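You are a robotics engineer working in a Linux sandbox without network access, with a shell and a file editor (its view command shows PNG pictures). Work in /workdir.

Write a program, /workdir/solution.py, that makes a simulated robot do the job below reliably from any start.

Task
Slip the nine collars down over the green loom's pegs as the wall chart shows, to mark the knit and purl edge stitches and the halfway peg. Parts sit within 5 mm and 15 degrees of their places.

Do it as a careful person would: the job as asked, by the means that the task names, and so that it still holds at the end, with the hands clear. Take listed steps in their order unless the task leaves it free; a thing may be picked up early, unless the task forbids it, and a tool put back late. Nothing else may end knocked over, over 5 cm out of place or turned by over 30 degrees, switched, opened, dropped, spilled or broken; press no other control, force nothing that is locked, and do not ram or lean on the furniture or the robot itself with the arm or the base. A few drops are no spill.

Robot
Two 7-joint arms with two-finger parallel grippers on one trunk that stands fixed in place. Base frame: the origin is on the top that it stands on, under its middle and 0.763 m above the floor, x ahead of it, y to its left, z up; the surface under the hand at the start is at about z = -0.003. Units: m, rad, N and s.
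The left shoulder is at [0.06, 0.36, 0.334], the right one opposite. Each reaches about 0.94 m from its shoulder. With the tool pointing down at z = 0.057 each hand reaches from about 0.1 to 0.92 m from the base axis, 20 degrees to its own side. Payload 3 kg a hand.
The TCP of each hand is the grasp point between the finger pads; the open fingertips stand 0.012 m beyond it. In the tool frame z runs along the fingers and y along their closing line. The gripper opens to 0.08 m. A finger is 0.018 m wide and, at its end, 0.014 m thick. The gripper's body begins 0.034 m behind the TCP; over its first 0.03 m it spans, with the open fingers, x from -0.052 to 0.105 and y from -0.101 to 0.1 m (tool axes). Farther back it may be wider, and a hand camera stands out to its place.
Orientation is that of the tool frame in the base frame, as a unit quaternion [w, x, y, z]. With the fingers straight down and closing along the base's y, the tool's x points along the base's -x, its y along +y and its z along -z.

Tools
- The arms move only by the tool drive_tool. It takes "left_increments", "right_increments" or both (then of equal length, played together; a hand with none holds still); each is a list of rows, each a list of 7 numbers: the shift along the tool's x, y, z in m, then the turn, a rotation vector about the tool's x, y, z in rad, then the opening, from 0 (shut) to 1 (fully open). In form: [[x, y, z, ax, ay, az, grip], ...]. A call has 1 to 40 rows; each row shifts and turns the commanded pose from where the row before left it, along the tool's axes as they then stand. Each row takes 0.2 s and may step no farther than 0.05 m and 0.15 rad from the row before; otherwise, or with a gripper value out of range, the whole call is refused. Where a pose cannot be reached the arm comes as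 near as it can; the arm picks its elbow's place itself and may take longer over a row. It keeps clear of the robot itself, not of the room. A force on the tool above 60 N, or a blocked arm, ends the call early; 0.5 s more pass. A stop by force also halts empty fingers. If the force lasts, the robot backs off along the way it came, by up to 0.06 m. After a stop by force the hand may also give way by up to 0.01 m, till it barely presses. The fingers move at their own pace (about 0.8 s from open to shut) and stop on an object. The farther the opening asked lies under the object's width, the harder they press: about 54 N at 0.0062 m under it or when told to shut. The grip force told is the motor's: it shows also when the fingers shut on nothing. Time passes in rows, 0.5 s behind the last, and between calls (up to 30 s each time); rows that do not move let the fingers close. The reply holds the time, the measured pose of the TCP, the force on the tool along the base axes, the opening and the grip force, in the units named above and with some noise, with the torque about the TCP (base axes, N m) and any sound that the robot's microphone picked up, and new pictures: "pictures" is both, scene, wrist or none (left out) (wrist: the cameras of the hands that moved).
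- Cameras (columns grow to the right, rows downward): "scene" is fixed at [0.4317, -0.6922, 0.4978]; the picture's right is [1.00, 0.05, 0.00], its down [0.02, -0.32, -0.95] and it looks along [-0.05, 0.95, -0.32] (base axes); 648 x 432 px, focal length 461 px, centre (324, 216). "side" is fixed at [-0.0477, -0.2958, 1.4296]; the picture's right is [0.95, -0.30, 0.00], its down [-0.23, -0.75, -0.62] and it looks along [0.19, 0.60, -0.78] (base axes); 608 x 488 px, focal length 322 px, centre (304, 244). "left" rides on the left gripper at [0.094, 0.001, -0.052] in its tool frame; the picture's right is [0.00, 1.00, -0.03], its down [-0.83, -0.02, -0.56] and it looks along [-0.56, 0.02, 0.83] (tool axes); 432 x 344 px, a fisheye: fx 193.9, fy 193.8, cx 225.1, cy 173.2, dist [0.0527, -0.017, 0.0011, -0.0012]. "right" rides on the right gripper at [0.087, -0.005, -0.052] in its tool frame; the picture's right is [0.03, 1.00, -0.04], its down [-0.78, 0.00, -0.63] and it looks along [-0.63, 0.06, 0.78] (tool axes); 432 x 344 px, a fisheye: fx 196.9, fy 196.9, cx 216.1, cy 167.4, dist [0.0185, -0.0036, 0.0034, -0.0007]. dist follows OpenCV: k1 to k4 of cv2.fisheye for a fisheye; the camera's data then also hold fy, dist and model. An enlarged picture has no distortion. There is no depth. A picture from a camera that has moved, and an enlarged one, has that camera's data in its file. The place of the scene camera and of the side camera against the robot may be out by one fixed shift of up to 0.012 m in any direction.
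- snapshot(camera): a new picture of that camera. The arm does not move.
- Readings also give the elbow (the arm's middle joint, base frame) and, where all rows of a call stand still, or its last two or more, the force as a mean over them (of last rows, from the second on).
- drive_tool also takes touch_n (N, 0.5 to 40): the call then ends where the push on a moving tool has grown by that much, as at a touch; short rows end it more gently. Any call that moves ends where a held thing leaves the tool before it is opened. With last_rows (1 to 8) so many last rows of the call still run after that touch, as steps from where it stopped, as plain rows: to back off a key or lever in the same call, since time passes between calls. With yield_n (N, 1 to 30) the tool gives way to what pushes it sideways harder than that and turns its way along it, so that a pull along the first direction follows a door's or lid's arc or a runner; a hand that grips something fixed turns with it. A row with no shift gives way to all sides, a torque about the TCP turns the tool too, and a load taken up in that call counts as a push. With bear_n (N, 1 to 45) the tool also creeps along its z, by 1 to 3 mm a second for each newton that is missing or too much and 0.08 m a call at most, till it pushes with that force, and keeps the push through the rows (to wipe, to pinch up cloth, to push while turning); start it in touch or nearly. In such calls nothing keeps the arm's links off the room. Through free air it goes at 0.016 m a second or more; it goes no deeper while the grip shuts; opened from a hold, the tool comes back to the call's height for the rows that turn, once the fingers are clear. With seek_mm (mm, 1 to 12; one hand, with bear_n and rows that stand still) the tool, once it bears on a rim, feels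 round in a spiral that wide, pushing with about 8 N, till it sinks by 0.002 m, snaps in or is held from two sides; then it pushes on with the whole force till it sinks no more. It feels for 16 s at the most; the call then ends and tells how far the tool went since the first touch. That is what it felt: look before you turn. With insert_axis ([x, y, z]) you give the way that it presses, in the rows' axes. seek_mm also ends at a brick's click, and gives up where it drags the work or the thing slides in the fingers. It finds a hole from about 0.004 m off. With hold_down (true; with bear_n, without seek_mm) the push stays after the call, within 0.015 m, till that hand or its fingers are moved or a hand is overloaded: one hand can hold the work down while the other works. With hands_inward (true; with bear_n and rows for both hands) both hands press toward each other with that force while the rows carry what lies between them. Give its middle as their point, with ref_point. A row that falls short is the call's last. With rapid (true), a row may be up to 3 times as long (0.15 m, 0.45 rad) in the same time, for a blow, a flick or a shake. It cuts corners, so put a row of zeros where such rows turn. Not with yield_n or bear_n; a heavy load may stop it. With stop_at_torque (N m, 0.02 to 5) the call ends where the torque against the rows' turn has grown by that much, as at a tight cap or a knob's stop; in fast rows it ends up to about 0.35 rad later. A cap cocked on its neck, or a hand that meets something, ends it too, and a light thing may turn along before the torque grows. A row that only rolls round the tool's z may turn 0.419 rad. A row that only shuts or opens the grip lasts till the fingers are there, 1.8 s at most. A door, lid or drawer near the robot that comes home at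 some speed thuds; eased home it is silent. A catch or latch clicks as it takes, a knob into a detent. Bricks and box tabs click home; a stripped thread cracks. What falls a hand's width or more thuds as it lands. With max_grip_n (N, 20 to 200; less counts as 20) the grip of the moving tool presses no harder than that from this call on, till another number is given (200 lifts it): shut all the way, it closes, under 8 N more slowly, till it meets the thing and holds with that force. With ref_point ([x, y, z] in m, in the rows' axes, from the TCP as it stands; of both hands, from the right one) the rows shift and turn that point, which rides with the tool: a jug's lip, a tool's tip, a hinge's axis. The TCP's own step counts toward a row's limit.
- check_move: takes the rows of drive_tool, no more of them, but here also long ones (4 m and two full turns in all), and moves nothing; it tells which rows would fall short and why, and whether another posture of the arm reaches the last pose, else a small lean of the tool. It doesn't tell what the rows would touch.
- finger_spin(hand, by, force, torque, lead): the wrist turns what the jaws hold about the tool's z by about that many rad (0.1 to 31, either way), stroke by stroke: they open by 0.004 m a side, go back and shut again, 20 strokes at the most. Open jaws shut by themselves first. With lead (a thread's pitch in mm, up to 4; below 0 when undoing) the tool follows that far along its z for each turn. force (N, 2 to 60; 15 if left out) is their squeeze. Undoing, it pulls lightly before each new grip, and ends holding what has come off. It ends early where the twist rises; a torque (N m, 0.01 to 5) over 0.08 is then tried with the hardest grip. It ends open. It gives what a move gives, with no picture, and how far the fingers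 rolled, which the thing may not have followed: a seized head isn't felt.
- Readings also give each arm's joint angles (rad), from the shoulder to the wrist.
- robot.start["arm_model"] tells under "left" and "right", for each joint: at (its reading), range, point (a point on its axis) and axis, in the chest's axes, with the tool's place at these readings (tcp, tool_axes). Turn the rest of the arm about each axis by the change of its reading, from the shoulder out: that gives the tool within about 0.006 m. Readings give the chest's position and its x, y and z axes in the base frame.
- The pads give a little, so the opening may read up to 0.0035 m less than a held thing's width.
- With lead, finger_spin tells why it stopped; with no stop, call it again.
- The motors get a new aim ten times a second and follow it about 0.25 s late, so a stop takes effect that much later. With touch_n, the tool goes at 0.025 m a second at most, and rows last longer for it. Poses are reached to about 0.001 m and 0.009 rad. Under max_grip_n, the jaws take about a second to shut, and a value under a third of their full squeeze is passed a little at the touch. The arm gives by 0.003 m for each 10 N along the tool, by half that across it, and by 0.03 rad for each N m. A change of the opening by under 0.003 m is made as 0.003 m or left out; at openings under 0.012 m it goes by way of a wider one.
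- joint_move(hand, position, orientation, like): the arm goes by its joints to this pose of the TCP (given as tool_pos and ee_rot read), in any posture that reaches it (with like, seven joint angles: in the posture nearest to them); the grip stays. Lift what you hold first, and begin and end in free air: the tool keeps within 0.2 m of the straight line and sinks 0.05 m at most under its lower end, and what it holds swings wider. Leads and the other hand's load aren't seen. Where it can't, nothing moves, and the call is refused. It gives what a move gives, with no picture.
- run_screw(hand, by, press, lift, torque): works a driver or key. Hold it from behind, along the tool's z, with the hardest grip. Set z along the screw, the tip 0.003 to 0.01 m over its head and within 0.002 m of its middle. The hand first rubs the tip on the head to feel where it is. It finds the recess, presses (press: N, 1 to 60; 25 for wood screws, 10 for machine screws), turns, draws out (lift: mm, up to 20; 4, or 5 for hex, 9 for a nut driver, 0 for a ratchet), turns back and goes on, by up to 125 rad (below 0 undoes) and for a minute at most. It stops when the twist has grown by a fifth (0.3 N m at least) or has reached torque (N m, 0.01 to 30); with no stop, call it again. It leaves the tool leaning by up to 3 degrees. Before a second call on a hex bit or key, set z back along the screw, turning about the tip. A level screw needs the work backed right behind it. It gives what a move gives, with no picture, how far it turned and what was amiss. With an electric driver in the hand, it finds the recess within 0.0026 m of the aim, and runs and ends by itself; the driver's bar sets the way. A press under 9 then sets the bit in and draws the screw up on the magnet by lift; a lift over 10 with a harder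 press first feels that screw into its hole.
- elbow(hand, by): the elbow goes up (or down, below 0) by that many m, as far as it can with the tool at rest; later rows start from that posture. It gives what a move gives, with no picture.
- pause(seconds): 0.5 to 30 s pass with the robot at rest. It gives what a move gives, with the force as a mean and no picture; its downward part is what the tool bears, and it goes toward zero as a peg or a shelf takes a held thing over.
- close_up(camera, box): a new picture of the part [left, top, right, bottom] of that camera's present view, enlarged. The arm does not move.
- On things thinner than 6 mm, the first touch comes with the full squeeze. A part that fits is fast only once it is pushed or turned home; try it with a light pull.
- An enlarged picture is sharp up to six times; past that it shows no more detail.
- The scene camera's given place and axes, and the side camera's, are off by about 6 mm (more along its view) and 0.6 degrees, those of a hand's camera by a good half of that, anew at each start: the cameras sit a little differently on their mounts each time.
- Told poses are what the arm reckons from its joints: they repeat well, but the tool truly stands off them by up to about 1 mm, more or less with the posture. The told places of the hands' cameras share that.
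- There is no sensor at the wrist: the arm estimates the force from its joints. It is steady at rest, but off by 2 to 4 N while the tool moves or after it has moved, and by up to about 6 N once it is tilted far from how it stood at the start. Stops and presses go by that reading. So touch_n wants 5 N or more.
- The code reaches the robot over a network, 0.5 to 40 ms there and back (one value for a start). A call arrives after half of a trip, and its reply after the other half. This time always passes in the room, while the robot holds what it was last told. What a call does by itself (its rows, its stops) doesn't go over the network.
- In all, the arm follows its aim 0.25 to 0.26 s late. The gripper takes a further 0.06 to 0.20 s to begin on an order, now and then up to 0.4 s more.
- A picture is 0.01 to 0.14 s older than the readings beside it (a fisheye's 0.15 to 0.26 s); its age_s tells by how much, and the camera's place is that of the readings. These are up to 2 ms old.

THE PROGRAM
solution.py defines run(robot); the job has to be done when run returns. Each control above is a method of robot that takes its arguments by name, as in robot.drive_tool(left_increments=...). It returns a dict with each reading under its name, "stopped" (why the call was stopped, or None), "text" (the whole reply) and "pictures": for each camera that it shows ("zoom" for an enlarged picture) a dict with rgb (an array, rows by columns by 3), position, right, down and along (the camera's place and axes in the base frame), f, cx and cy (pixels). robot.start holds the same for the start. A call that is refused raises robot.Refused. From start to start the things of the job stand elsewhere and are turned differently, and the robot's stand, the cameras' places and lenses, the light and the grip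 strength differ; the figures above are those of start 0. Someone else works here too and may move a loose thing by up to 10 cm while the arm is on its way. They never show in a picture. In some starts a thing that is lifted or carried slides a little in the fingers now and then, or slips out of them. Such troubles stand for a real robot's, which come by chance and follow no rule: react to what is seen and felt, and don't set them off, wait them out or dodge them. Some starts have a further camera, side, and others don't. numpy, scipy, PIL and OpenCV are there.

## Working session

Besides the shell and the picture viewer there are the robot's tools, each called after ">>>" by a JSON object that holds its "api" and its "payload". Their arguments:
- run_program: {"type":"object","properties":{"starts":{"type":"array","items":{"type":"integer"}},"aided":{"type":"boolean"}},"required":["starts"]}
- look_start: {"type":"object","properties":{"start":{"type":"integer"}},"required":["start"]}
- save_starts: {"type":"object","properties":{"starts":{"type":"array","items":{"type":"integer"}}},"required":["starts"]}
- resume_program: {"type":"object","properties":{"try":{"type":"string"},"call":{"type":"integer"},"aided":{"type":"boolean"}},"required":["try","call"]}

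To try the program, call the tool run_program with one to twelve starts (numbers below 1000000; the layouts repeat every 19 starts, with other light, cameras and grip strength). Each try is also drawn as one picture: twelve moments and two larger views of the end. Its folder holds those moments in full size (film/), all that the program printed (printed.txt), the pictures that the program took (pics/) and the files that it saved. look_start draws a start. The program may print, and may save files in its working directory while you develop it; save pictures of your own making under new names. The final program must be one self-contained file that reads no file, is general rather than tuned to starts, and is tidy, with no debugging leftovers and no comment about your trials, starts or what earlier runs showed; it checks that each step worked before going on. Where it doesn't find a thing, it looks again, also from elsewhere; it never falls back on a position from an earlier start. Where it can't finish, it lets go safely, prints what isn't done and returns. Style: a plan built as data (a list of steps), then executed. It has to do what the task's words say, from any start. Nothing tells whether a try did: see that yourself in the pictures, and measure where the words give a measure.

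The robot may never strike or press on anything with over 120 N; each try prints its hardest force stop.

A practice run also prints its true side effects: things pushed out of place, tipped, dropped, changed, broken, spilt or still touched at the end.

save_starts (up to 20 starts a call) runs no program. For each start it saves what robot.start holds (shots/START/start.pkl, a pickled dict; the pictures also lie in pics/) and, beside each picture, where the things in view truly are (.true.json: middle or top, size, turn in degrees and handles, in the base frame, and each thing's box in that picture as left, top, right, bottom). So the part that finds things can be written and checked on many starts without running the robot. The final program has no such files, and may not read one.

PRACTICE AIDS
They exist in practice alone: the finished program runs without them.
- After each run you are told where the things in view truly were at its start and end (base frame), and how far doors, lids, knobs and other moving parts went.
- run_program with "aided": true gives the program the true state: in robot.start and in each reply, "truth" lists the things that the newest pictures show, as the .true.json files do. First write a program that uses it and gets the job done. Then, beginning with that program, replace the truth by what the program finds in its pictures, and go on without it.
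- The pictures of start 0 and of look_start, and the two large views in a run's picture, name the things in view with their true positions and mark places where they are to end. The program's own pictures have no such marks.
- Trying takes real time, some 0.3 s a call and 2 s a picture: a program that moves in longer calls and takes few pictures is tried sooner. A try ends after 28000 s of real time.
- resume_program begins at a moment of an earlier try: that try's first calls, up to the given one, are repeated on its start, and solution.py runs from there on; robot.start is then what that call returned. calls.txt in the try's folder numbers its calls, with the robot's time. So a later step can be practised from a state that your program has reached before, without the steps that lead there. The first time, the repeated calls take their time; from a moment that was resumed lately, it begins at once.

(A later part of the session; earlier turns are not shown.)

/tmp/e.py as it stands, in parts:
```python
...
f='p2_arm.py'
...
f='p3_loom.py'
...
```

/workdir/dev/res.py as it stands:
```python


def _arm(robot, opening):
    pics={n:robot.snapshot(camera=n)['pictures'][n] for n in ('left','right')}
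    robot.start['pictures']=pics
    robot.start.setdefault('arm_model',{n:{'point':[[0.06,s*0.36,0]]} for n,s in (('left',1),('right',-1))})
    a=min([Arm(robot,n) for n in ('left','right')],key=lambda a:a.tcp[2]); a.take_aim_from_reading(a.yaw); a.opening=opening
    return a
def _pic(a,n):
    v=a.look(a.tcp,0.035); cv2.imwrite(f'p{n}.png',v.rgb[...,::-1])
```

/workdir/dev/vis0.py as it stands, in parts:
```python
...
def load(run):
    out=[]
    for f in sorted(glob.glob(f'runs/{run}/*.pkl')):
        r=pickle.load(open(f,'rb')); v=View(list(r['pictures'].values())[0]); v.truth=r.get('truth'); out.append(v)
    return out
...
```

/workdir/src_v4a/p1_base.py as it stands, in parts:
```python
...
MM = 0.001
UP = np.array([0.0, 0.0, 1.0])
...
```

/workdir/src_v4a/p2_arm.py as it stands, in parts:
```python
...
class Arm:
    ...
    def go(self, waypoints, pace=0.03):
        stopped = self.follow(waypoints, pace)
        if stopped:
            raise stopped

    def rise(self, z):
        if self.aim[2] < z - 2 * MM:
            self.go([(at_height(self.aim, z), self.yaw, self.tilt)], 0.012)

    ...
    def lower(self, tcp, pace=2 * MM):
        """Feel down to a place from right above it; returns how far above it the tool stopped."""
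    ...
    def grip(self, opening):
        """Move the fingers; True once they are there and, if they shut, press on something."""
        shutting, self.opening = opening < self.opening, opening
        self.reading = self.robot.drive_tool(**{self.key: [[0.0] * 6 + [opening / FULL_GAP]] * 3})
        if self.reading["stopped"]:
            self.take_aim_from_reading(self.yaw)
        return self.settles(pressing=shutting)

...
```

```bash
cd /workdir && awk '$2>494 && $2<527' runs/062_start5/calls.txt | tr '\n' ';'; cat > solution.py <<'E'
import re
def run(robot):
    t=robot.start.get('text','')
    print(robot.start.get('stopped'), '|', re.findall('stops so far.*',robot.pause(seconds=0.5)['text']), robot.start['left_ft_force'], robot.start['left_finger_gap'])
E
python3 - <<'E'
import pickle,numpy as np
np.set_printoptions(precision=4,suppress=True)
L=pickle.load(open('runs/062_start5/log.pkl','rb'))
p=None
for i,e in enumerate(L[:340]):
    if e[0]=='grip': print(i,round(e[1][1],4),e[3][:3],round(e[3][2]-p[3][2],1),e[3][3],e[3][5])
    if e[0] in('grip','lower'): p=e
E
```

```text
426 496.6 s drive_tool;427 497.7 s pause;428 499.5 s drive_tool;429 500.7 s pause;430 502.0 s pause;431 503.2 s pause;432 504.4 s pause;433 505.6 s pause;434 506.9 s pause;435 508.1 s pause;436 509.3 s pause;437 510.6 s pause;438 511.8 s pause;439 516.3 s drive_tool;440 517.4 s pause;441 520.8 s drive_tool;442 521.9 s pause;443 523.2 s drive_tool;444 524.1 s drive_tool;445 526.7 s drive_tool;27 0.0099 (0.01, 1.0, 61.0) 6.7 [0.1864 0.0223 0.0139] 0.0
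34 0.0174 (0.0175, 0.0, 72.1) 1.3 [ 0.2996 -0.0096  0.0316] 0.0
61 0.0099 (0.01, 2.8, 96.3) 3.6 [ 0.2113 -0.0494  0.0241] 0.0032837235015940663
68 0.0174 (0.017, 0.0, 107.2) 1.3 [ 0.2993 -0.0263  0.0295] 0.0
90 0.0099 (0.0105, 1.4, 132.2) 3.8 [ 0.2442 -0.0566  0.0236] 0.0
93 0.0179 (0.0175, 0.1, 141.0) 1.3 [ 0.3177 -0.0697  0.0472] 0.0
99 0.0219 (0.0215, 0.0, 155.5) 1.4 [ 0.3754 -0.0437  0.0127] 0.0
127 0.0098 (0.0103, 2.3, 220.0) 4.4 [ 0.2422 -0.0137  0.0254] 0.0
134 0.0174 (0.017, 0.0, 232.3) 1.3 [ 0.3    -0.0431  0.0298] 0.0
158 0.0098 (0.0103, 2.4, 261.5) 4.3 [ 0.2258 -0.1426  0.0242] 0.0
165 0.0174 (0.0175, 0.1, 275.0) 1.3 [ 0.3024 -0.0597  0.03  ] 0.0
186 0.0098 (0.0097, 1.7, 303.6) 3.5 [ 0.2279 -0.0734  0.0253] 0.000977094389119595
193 0.0174 (0.0175, 0.1, 316.9) 1.3 [ 0.3256 -0.0281  0.0306] 0.0
216 0.0098 (0.0097, 1.9, 346.2) 3.6 [ 0.2106 -0.0156  0.0233] 0.004344454012310314
223 0.0174 (0.0175, 0.0, 359.9) 1.3 [ 0.3252 -0.0118  0.0286] 0.0
276 0.0258 (0.0315, 16.3, 511.8) 14.1 [0.3505 0.056  0.0243] 0.0
278 0.0408 (0.0415, 0.1, 523.2) 1.3 [0.3902 0.0503 0.0331] 0.0
303 0.0098 (0.01, 2.1, 573.9) 3.7 [ 0.3181 -0.0695  0.0144] 8.202600233469306e-05
310 0.0174 (0.0175, 0.0, 585.9) 1.4 [ 0.3655 -0.002   0.0313] 0.0
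332 0.0098 (0.0097, 2.5, 611.5) 4.8 [ 0.2742 -0.1113  0.0249] 0.0
```

>>> {"api": "resume_program", "payload": {"try": "062_start5", "call": 427}}

```text
start 5: the program ran to its end; ended at 499 s after 1 calls; force stops 0; side effects: the hand isn't clear of loom; picture: runs/064_start5/film.png
truly, at the start (base frame, m): serpentine knitting loom middle [0.35, 0.056, 0.016], turned -89.0 degrees; bead jar lid middle [0.673, -0.23, 0.089], turned -133.0 degrees; bead jar middle [0.673, -0.23, 0.046], turned -133.0 degrees; pencil middle [0.633, 0.071, 0.004], turned -2.0 degrees; leftover yarn middle [0.626, -0.4, 0.018]; lamp key middle [0.518, -0.22, 0.012], slid to -0.0 (shut 0.0, open 0.001); pattern sheet middle [0.63, 0.23, 0.0], its own corners [[0.547, 0.328, 0.0], [0.566, 0.119, 0.0], [0.714, 0.133, 0.0], [0.694, 0.342, 0.0]], 100% lying open; spot key middle [0.499, -0.231, 0.012], slid to -0.0 (shut 0.0, open 0.001); lamp remote middle [0.522, -0.216, 0.006], turned -148.0 degrees; hook pot middle [0.715, -0.009, 0.046], turned -90.0 degrees; crochet hook middle [0.557, -0.053, 0.003], turned -87.0 degrees; notions dish middle [0.682, -0.126, 0.015], turned -82.0 degrees; crochet hook middle [0.604, -0.069, 0.004], turned -93.0 degrees; winder spindle middle [0.665, -0.564, 0.08], turned to 0.0 degrees (shut 0.0, open 360.0); coil stitch marker middle [0.3, -0.026, 0.011], turned -89.0 degrees; yarn cake middle [0.521, -0.603, 0.028], turned 146.0 degrees
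truly, at the end (base frame, m): serpentine knitting loom middle [0.35, 0.056, 0.016], turned -89.0 degrees; coil stitch marker middle [0.299, -0.025, 0.011], turned -84.0 degrees; collar stand middle [0.234, -0.077, 0.01], turned -76.0 degrees; crochet hook middle [0.557, -0.053, 0.003], turned -87.0 degrees; crochet hook middle [0.604, -0.069, 0.004], turned -93.0 degrees; pencil middle [0.633, 0.071, 0.004], turned -2.0 degrees; lamp remote middle [0.522, -0.216, 0.006], turned -148.0 degrees; lamp key middle [0.518, -0.22, 0.012], slid to -0.0 (shut 0.0, open 0.001); spot key middle [0.499, -0.231, 0.012], slid to -0.0 (shut 0.0, open 0.001); pattern sheet middle [0.63, 0.23, 0.0], its own corners [[0.547, 0.328, 0.0], [0.566, 0.119, 0.0], [0.714, 0.133, 0.0], [0.694, 0.342, 0.0]], 100% lying open; ring stitch marker middle [0.21, -0.285, 0.0], turned -147.0 degrees; hook pot middle [0.715, -0.009, 0.046], turned -90.0 degrees; notions dish middle [0.682, -0.126, 0.015], turned -82.0 degrees; loom hook middle [0.25, 0.418, 0.005], turned -28.0 degrees; yarn needle middle [0.299, 0.442, 0.002], turned -46.0 degrees; bead jar middle [0.673, -0.23, 0.046], turned -133.0 degrees
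truly, parts that move: lamp key slides from 0 (shut) to 1 (open) mm: -0 at the start, -0 to -0 on the way, -0 at the end; spot key slides from 0 (shut) to 1 (open) mm: -0 at the start, -0 to -0 on the way, -0 at the end; winder spindle turns from 0 (shut) to 360 (open) degrees: 0 at the start, 0 to 0 on the way, 0 at the end
None | [] [0.8, 0.9, 1.9] 0.0405
```

```bash
cd /workdir && awk '($2>52 && $2<63) || ($2>254 && $2<263) || ($2>604 && $2<613)|| ($2>568 && $2<575)' runs/062_start5/calls.txt | tr '\n' ';'
```

```text
48 53.2 s drive_tool;49 54.3 s pause;50 56.1 s drive_tool;51 57.4 s pause;52 58.6 s pause;53 59.8 s pause;54 61.0 s pause;55 62.4 s drive_tool;225 256.1 s drive_tool;226 257.2 s pause;227 259.1 s drive_tool;228 260.3 s pause;229 261.5 s pause;230 262.6 s drive_tool;490 569.1 s drive_tool;491 570.2 s pause;492 571.4 s drive_tool;493 572.6 s pause;494 573.9 s pause;524 605.6 s drive_tool;525 606.7 s pause;526 607.9 s drive_tool;527 609.1 s pause;528 610.3 s pause;529 611.5 s pause;530 612.7 s drive_tool;
```

```bash
cd /workdir && cat src/p*.py dev/res.py > solution.py; cat >> solution.py <<'E'
def run(robot):
    import re
    a=_arm(robot,0.0408); a.yaw=-0.45937028441578276
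    for n in ('drive_tool','pause'):
        def mk(f,n):
            def g(**k):
                r=f(**k); print(n,r['time_s'],r['left_tool_pos'],r['left_finger_gap'],r['left_gripper_force'],r['left_ft_force'],r['stopped'] and r['stopped'][:110],re.findall('stops so far.*',r['text'])); return r
            return g
        setattr(robot,n,mk(getattr(robot,n),n))
    tcp=np.array([0.3499, 0.0556, 0.0236]); shift=np.array([.04,-.005,0])
    a.grip(0.025802)
    a.go([(p+35*MM*UP,a.yaw,0.0) for p in (tcp,tcp+shift)],4*MM)
    a.lower(np.array([0.3899, 0.0506, 0.0333])); a.grip(0.0408); a.rise(.056)
E
```

```text
(no output)
```

>>> {"api": "resume_program", "payload": {"try": "062_start5", "call": 427}}

```text
start 5: the program ran to its end; ended at 524 s after 19 calls; force stops 0; side effects: none; picture: runs/065_start5/film.png
truly, at the start (base frame, m): serpentine knitting loom middle [0.35, 0.056, 0.016], turned -89.0 degrees; bead jar lid middle [0.673, -0.23, 0.089], turned -133.0 degrees; bead jar middle [0.673, -0.23, 0.046], turned -133.0 degrees; pencil middle [0.633, 0.071, 0.004], turned -2.0 degrees; leftover yarn middle [0.626, -0.4, 0.018]; lamp key middle [0.518, -0.22, 0.012], slid to -0.0 (shut 0.0, open 0.001); pattern sheet middle [0.63, 0.23, 0.0], its own corners [[0.547, 0.328, 0.0], [0.566, 0.119, 0.0], [0.714, 0.133, 0.0], [0.694, 0.342, 0.0]], 100% lying open; spot key middle [0.499, -0.231, 0.012], slid to -0.0 (shut 0.0, open 0.001); lamp remote middle [0.522, -0.216, 0.006], turned -148.0 degrees; hook pot middle [0.715, -0.009, 0.046], turned -90.0 degrees; crochet hook middle [0.557, -0.053, 0.003], turned -87.0 degrees; notions dish middle [0.682, -0.126, 0.015], turned -82.0 degrees; crochet hook middle [0.604,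 -0.069, 0.004], turned -93.0 degrees; winder spindle middle [0.665, -0.564, 0.08], turned to 0.0 degrees (shut 0.0, open 360.0); coil stitch marker middle [0.3, -0.026, 0.011], turned -89.0 degrees; yarn cake middle [0.521, -0.603, 0.028], turned 146.0 degrees
truly, at the end (base frame, m): serpentine knitting loom middle [0.389, 0.052, 0.016], turned -89.0 degrees; knit peg collar middle [0.367, -0.033, 0.014], turned 141.0 degrees; purl peg collar middle [0.34, -0.03, 0.016], turned -33.0 degrees; knit peg collar middle [0.319, -0.07, 0.003], turned -65.0 degrees; purl peg collar middle [0.27, -0.111, 0.015], turned 21.0 degrees; knit peg collar middle [0.34, -0.013, 0.014], turned -39.0 degrees; purl peg collar middle [0.366, -0.017, 0.014], turned 50.0 degrees; knit peg collar middle [0.341, -0.047, 0.014], turned 29.0 degrees; purl peg collar middle [0.342, -0.064, 0.014], turned -173.0 degrees; halfway peg collar middle [0.261, -0.088, 0.015], turned 73.0 degrees; crochet hook middle [0.557, -0.053, 0.003], turned -87.0 degrees; collar stand middle [0.234, -0.077, 0.01], turned -76.0 degrees; crochet hook middle [0.604, -0.069, 0.004], turned -93.0 degrees; pencil middle [0.633, 0.071, 0.004], turned -2.0 degrees; lamp remote middle [0.522, -0.216, 0.006], turned -148.0 degrees; pattern sheet middle [0.63, 0.23, 0.0], its own corners [[0.547, 0.328, 0.0], [0.566, 0.119, 0.0], [0.714, 0.133, 0.0], [0.694, 0.342, 0.0]], 100% lying open
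truly, parts that move: lamp key slides from 0 (shut) to 1 (open) mm: -0 at the start, -0 to -0 on the way, -0 at the end; spot key slides from 0 (shut) to 1 (open) mm: -0 at the start, -0 to -0 on the way, -0 at the end; winder spindle turns from 0 (shut) to 360 (open) degrees: 0 at the start, 0 to 0 on the way, 0 at the end
drive_tool 499.6 [0.3503, 0.056, 0.0242] 0.0315 16.2 [0.9, 0.9, 2.1] None []
pause 500.8 [0.3503, 0.056, 0.0242] 0.0315 17.1 [1.0, 0.8, 2.0] None []
pause 502.0 [0.3503, 0.056, 0.0242] 0.0315 16.9 [1.0, 0.9, 2.0] None []
pause 503.3 [0.3503, 0.056, 0.0242] 0.0315 17.4 [1.0, 1.1, 2.1] None []
pause 504.5 [0.3503, 0.056, 0.0242] 0.0315 16.6 [0.9, 0.9, 2.1] None []
pause 505.7 [0.3503, 0.056, 0.0242] 0.0315 17.0 [0.9, 1.0, 2.3] None []
pause 506.9 [0.3503, 0.056, 0.0242] 0.0315 17.1 [1.0, 0.9, 2.1] None []
pause 508.2 [0.3503, 0.056, 0.0242] 0.0315 16.5 [0.9, 0.9, 2.0] None []
pause 509.4 [0.3503, 0.056, 0.0242] 0.0315 16.4 [0.8, 1.0, 2.2] None []
pause 510.6 [0.3503, 0.056, 0.0242] 0.0315 16.8 [0.9, 1.0, 2.1] None []
pause 511.9 [0.3503, 0.056, 0.0242] 0.0315 17.1 [1.0, 0.9, 2.1] None []
drive_tool 516.4 [0.3904, 0.0506, 0.0578] 0.0315 16.5 [-2.1, 0.5, -4.0] None []
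pause 517.5 [0.3902, 0.0505, 0.0579] 0.0315 17.1 [-2.0, 0.4, -4.2] None []
drive_tool 520.8 [0.3902, 0.0504, 0.0332] 0.0315 16.6 [0.9, -0.2, -1.0] None []
pause 522.0 [0.3901, 0.0504, 0.0332] 0.0315 16.3 [1.0, 0.0, -1.0] None []
drive_tool 523.3 [0.3901, 0.0504, 0.0332] 0.0415 0.1 [0.6, 0.0, 0.7] None []
drive_tool 524.2 [0.3897, 0.0507, 0.0562] 0.0415 0.0 [1.2, 2.6, -1.8] None []
```

```bash
cd /workdir && cat > solution.py <<'E'
import re
def run(robot):
    print(robot.start.get('stopped'), '|', re.findall('stops so far.*',robot.start.get('text','')), robot.start['left_ft_force'], robot.start['left_finger_gap'], robot.start.get('text','')[-300:])
E
```

```text
(no output)
```

>>> {"api": "resume_program", "payload": {"try": "062_start5", "call": 492}}

```text
start 5: the program ran to its end; ended at 571 s after 0 calls; force stops 0; side effects: collar is still touched; picture: runs/066_start5/film.png
truly, at the start (base frame, m): serpentine knitting loom middle [0.35, 0.056, 0.016], turned -89.0 degrees; bead jar lid middle [0.673, -0.23, 0.089], turned -133.0 degrees; bead jar middle [0.673, -0.23, 0.046], turned -133.0 degrees; pencil middle [0.633, 0.071, 0.004], turned -2.0 degrees; leftover yarn middle [0.626, -0.4, 0.018]; lamp key middle [0.518, -0.22, 0.012], slid to -0.0 (shut 0.0, open 0.001); pattern sheet middle [0.63, 0.23, 0.0], its own corners [[0.547, 0.328, 0.0], [0.566, 0.119, 0.0], [0.714, 0.133, 0.0], [0.694, 0.342, 0.0]], 100% lying open; spot key middle [0.499, -0.231, 0.012], slid to -0.0 (shut 0.0, open 0.001); lamp remote middle [0.522, -0.216, 0.006], turned -148.0 degrees; hook pot middle [0.715, -0.009, 0.046], turned -90.0 degrees; crochet hook middle [0.557, -0.053, 0.003], turned -87.0 degrees; notions dish middle [0.682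, -0.126, 0.015], turned -82.0 degrees; crochet hook middle [0.604, -0.069, 0.004], turned -93.0 degrees; winder spindle middle [0.665, -0.564, 0.08], turned to 0.0 degrees (shut 0.0, open 360.0); coil stitch marker middle [0.3, -0.026, 0.011], turned -89.0 degrees; yarn cake middle [0.521, -0.603, 0.028], turned 146.0 degrees
truly, at the end (base frame, m): serpentine knitting loom middle [0.389, 0.051, 0.016], turned -89.0 degrees; knit peg collar middle [0.367, -0.034, 0.014], turned 141.0 degrees; purl peg collar middle [0.34, -0.031, 0.016], turned -33.0 degrees; knit peg collar middle [0.319, -0.069, 0.004], turned -65.0 degrees; purl peg collar middle [0.27, -0.111, 0.015], turned 21.0 degrees; knit peg collar middle [0.34, -0.014, 0.014], turned -39.0 degrees; purl peg collar middle [0.366, -0.017, 0.014], turned 50.0 degrees; knit peg collar middle [0.341, -0.048, 0.014], turned 29.0 degrees; purl peg collar middle [0.343, -0.064, 0.014], turned -173.0 degrees; halfway peg collar middle [0.261, -0.088, 0.015], turned 73.0 degrees; collar stand middle [0.234, -0.077, 0.01], turned -76.0 degrees; ring stitch marker middle [0.284, -0.279, 0.0], turned 22.0 degrees; crochet hook middle [0.557, -0.053, 0.003], turned -87.0 degrees; ring stitch marker middle [0.21, -0.285, 0.0], turned -147.0 degrees; spot key middle [0.499, -0.231, 0.012], slid to -0.0 (shut 0.0, open 0.001); lamp remote middle [0.522, -0.216, 0.006], turned -148.0 degrees
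truly, parts that move: lamp key slides from 0 (shut) to 1 (open) mm: -0 at the start, -0 to -0 on the way, -0 at the end; spot key slides from 0 (shut) to 1 (open) mm: -0 at the start, -0 to -0 on the way, -0 at the end; winder spindle turns from 0 (shut) to 360 (open) degrees: 0 at the start, 0 to 0 on the way, 0 at the end
stopped in row 3 (left hand): the held thing left the tool; the commanded pose is now the measured one | [] [2.2, 0.8, 2.1] 0.01 bow: [-0.0319, -0.3542, 0.647]
left joints allow a turn about the tool's z of: [5.411, -1.92]
chest position: [-0.0, -0.0003, 0.3341]
chest axes: [[1.0, 0.0, 0.0], [0.0, 1.0, 0.0], [0.0, 0.0, 1.0]]
stopped in row 3 (left hand): the held thing left the tool; the commanded pose is now the measured one
```

>>> {"api": "resume_program", "payload": {"try": "062_start5", "call": 526}}

```text
start 5: the program ran to its end; ended at 608 s after 0 calls; force stops 1, the hardest at 60 N; side effects: collar is still touched; picture: runs/067_start5/film.png
truly, at the start (base frame, m): serpentine knitting loom middle [0.35, 0.056, 0.016], turned -89.0 degrees; bead jar lid middle [0.673, -0.23, 0.089], turned -133.0 degrees; bead jar middle [0.673, -0.23, 0.046], turned -133.0 degrees; pencil middle [0.633, 0.071, 0.004], turned -2.0 degrees; leftover yarn middle [0.626, -0.4, 0.018]; lamp key middle [0.518, -0.22, 0.012], slid to -0.0 (shut 0.0, open 0.001); pattern sheet middle [0.63, 0.23, 0.0], its own corners [[0.547, 0.328, 0.0], [0.566, 0.119, 0.0], [0.714, 0.133, 0.0], [0.694, 0.342, 0.0]], 100% lying open; spot key middle [0.499, -0.231, 0.012], slid to -0.0 (shut 0.0, open 0.001); lamp remote middle [0.522, -0.216, 0.006], turned -148.0 degrees; hook pot middle [0.715, -0.009, 0.046], turned -90.0 degrees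; crochet hook middle [0.557, -0.053, 0.003], turned -87.0 degrees; notions dish middle [0.682, -0.126, 0.015], turned -82.0 degrees; crochet hook middle [0.604, -0.069, 0.004], turned -93.0 degrees; winder spindle middle [0.665, -0.564, 0.08], turned to 0.0 degrees (shut 0.0, open 360.0); coil stitch marker middle [0.3, -0.026, 0.011], turned -89.0 degrees; yarn cake middle [0.521, -0.603, 0.028], turned 146.0 degrees
truly, at the end (base frame, m): serpentine knitting loom middle [0.389, 0.051, 0.016], turned -89.0 degrees; purl peg collar middle [0.34, -0.031, 0.016], turned -33.0 degrees; knit peg collar middle [0.366, 0.0, 0.014], turned -131.0 degrees; purl peg collar middle [0.27, -0.11, 0.015], turned 8.0 degrees; knit peg collar middle [0.34, -0.014, 0.014], turned -39.0 degrees; purl peg collar middle [0.366, -0.017, 0.014], turned 50.0 degrees; purl peg collar middle [0.342, -0.065, 0.014], turned -173.0 degrees; halfway peg collar middle [0.261, -0.088, 0.015], turned 73.0 degrees; collar stand middle [0.234, -0.077, 0.01], turned -76.0 degrees; ring stitch marker middle [0.241, -0.28, 0.0], turned -51.0 degrees; ring stitch marker middle [0.21, -0.285, 0.0], turned -147.0 degrees; spot key middle [0.499, -0.231, 0.012], slid to -0.0 (shut 0.0, open 0.001); lamp remote middle [0.522, -0.216, 0.006], turned -148.0 degrees; crochet hook middle [0.557, -0.053, 0.003], turned -87.0 degrees; knitted swatch middle [0.305, -0.411, 0.004], its own corners [[0.199, -0.319, 0.004], [0.206, -0.505, 0.005], [0.403, -0.498, 0.004], [0.396, -0.312, 0.004]], 100% lying open; crochet hook middle [0.604, -0.069, 0.004], turned -93.0 degrees
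truly, parts that move: lamp key slides from 0 (shut) to 1 (open) mm: -0 at the start, -0 to -0 on the way, -0 at the end; spot key slides from 0 (shut) to 1 (open) mm: -0 at the start, -0 to -0 on the way, -0 at the end; winder spindle turns from 0 (shut) to 360 (open) degrees: 0 at the start, 0 to 0 on the way, 0 at the end
stopped in row 2 (left hand): the force on the tool passed its limit at 60 N (the readings are from after the stop); the commanded pose is now the measured one | ['stops so far: 1, the hardest at 60 N'] [1.7, 2.5, 0.6] 0.0085 chest position: [-0.0, -0.0003, 0.3341]
chest axes: [[1.0, 0.0, 0.0], [0.0, 1.0, 0.0], [0.0, 0.0, 1.0]]
stops so far: 1, the hardest at 60 N
stopped in row 2 (left hand): the force on the tool passed its limit at 60 N (the readings are from after the stop); the commanded pose is now the measured one
```

```bash
cd /workdir && cp solution_v4.py solution.py && cat src/p*.py | cmp - solution.py && cmp solution.py runs/061_start140/solution.py && echo restored && tail -14 solution.py
```

```text
restored
]


def run(robot):
    job = Job(robot)
    for step in PLAN * ROUNDS:
        if not step.is_done(job):
            job.attempt(step)
    job.withdraw()
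    undone = [step.text for step in PLAN if not step.is_done(job)]
    if undone:
        print("Not done: " + "; ".join(undone))
    else:
        print("All nine collars are down on their pegs.")
```

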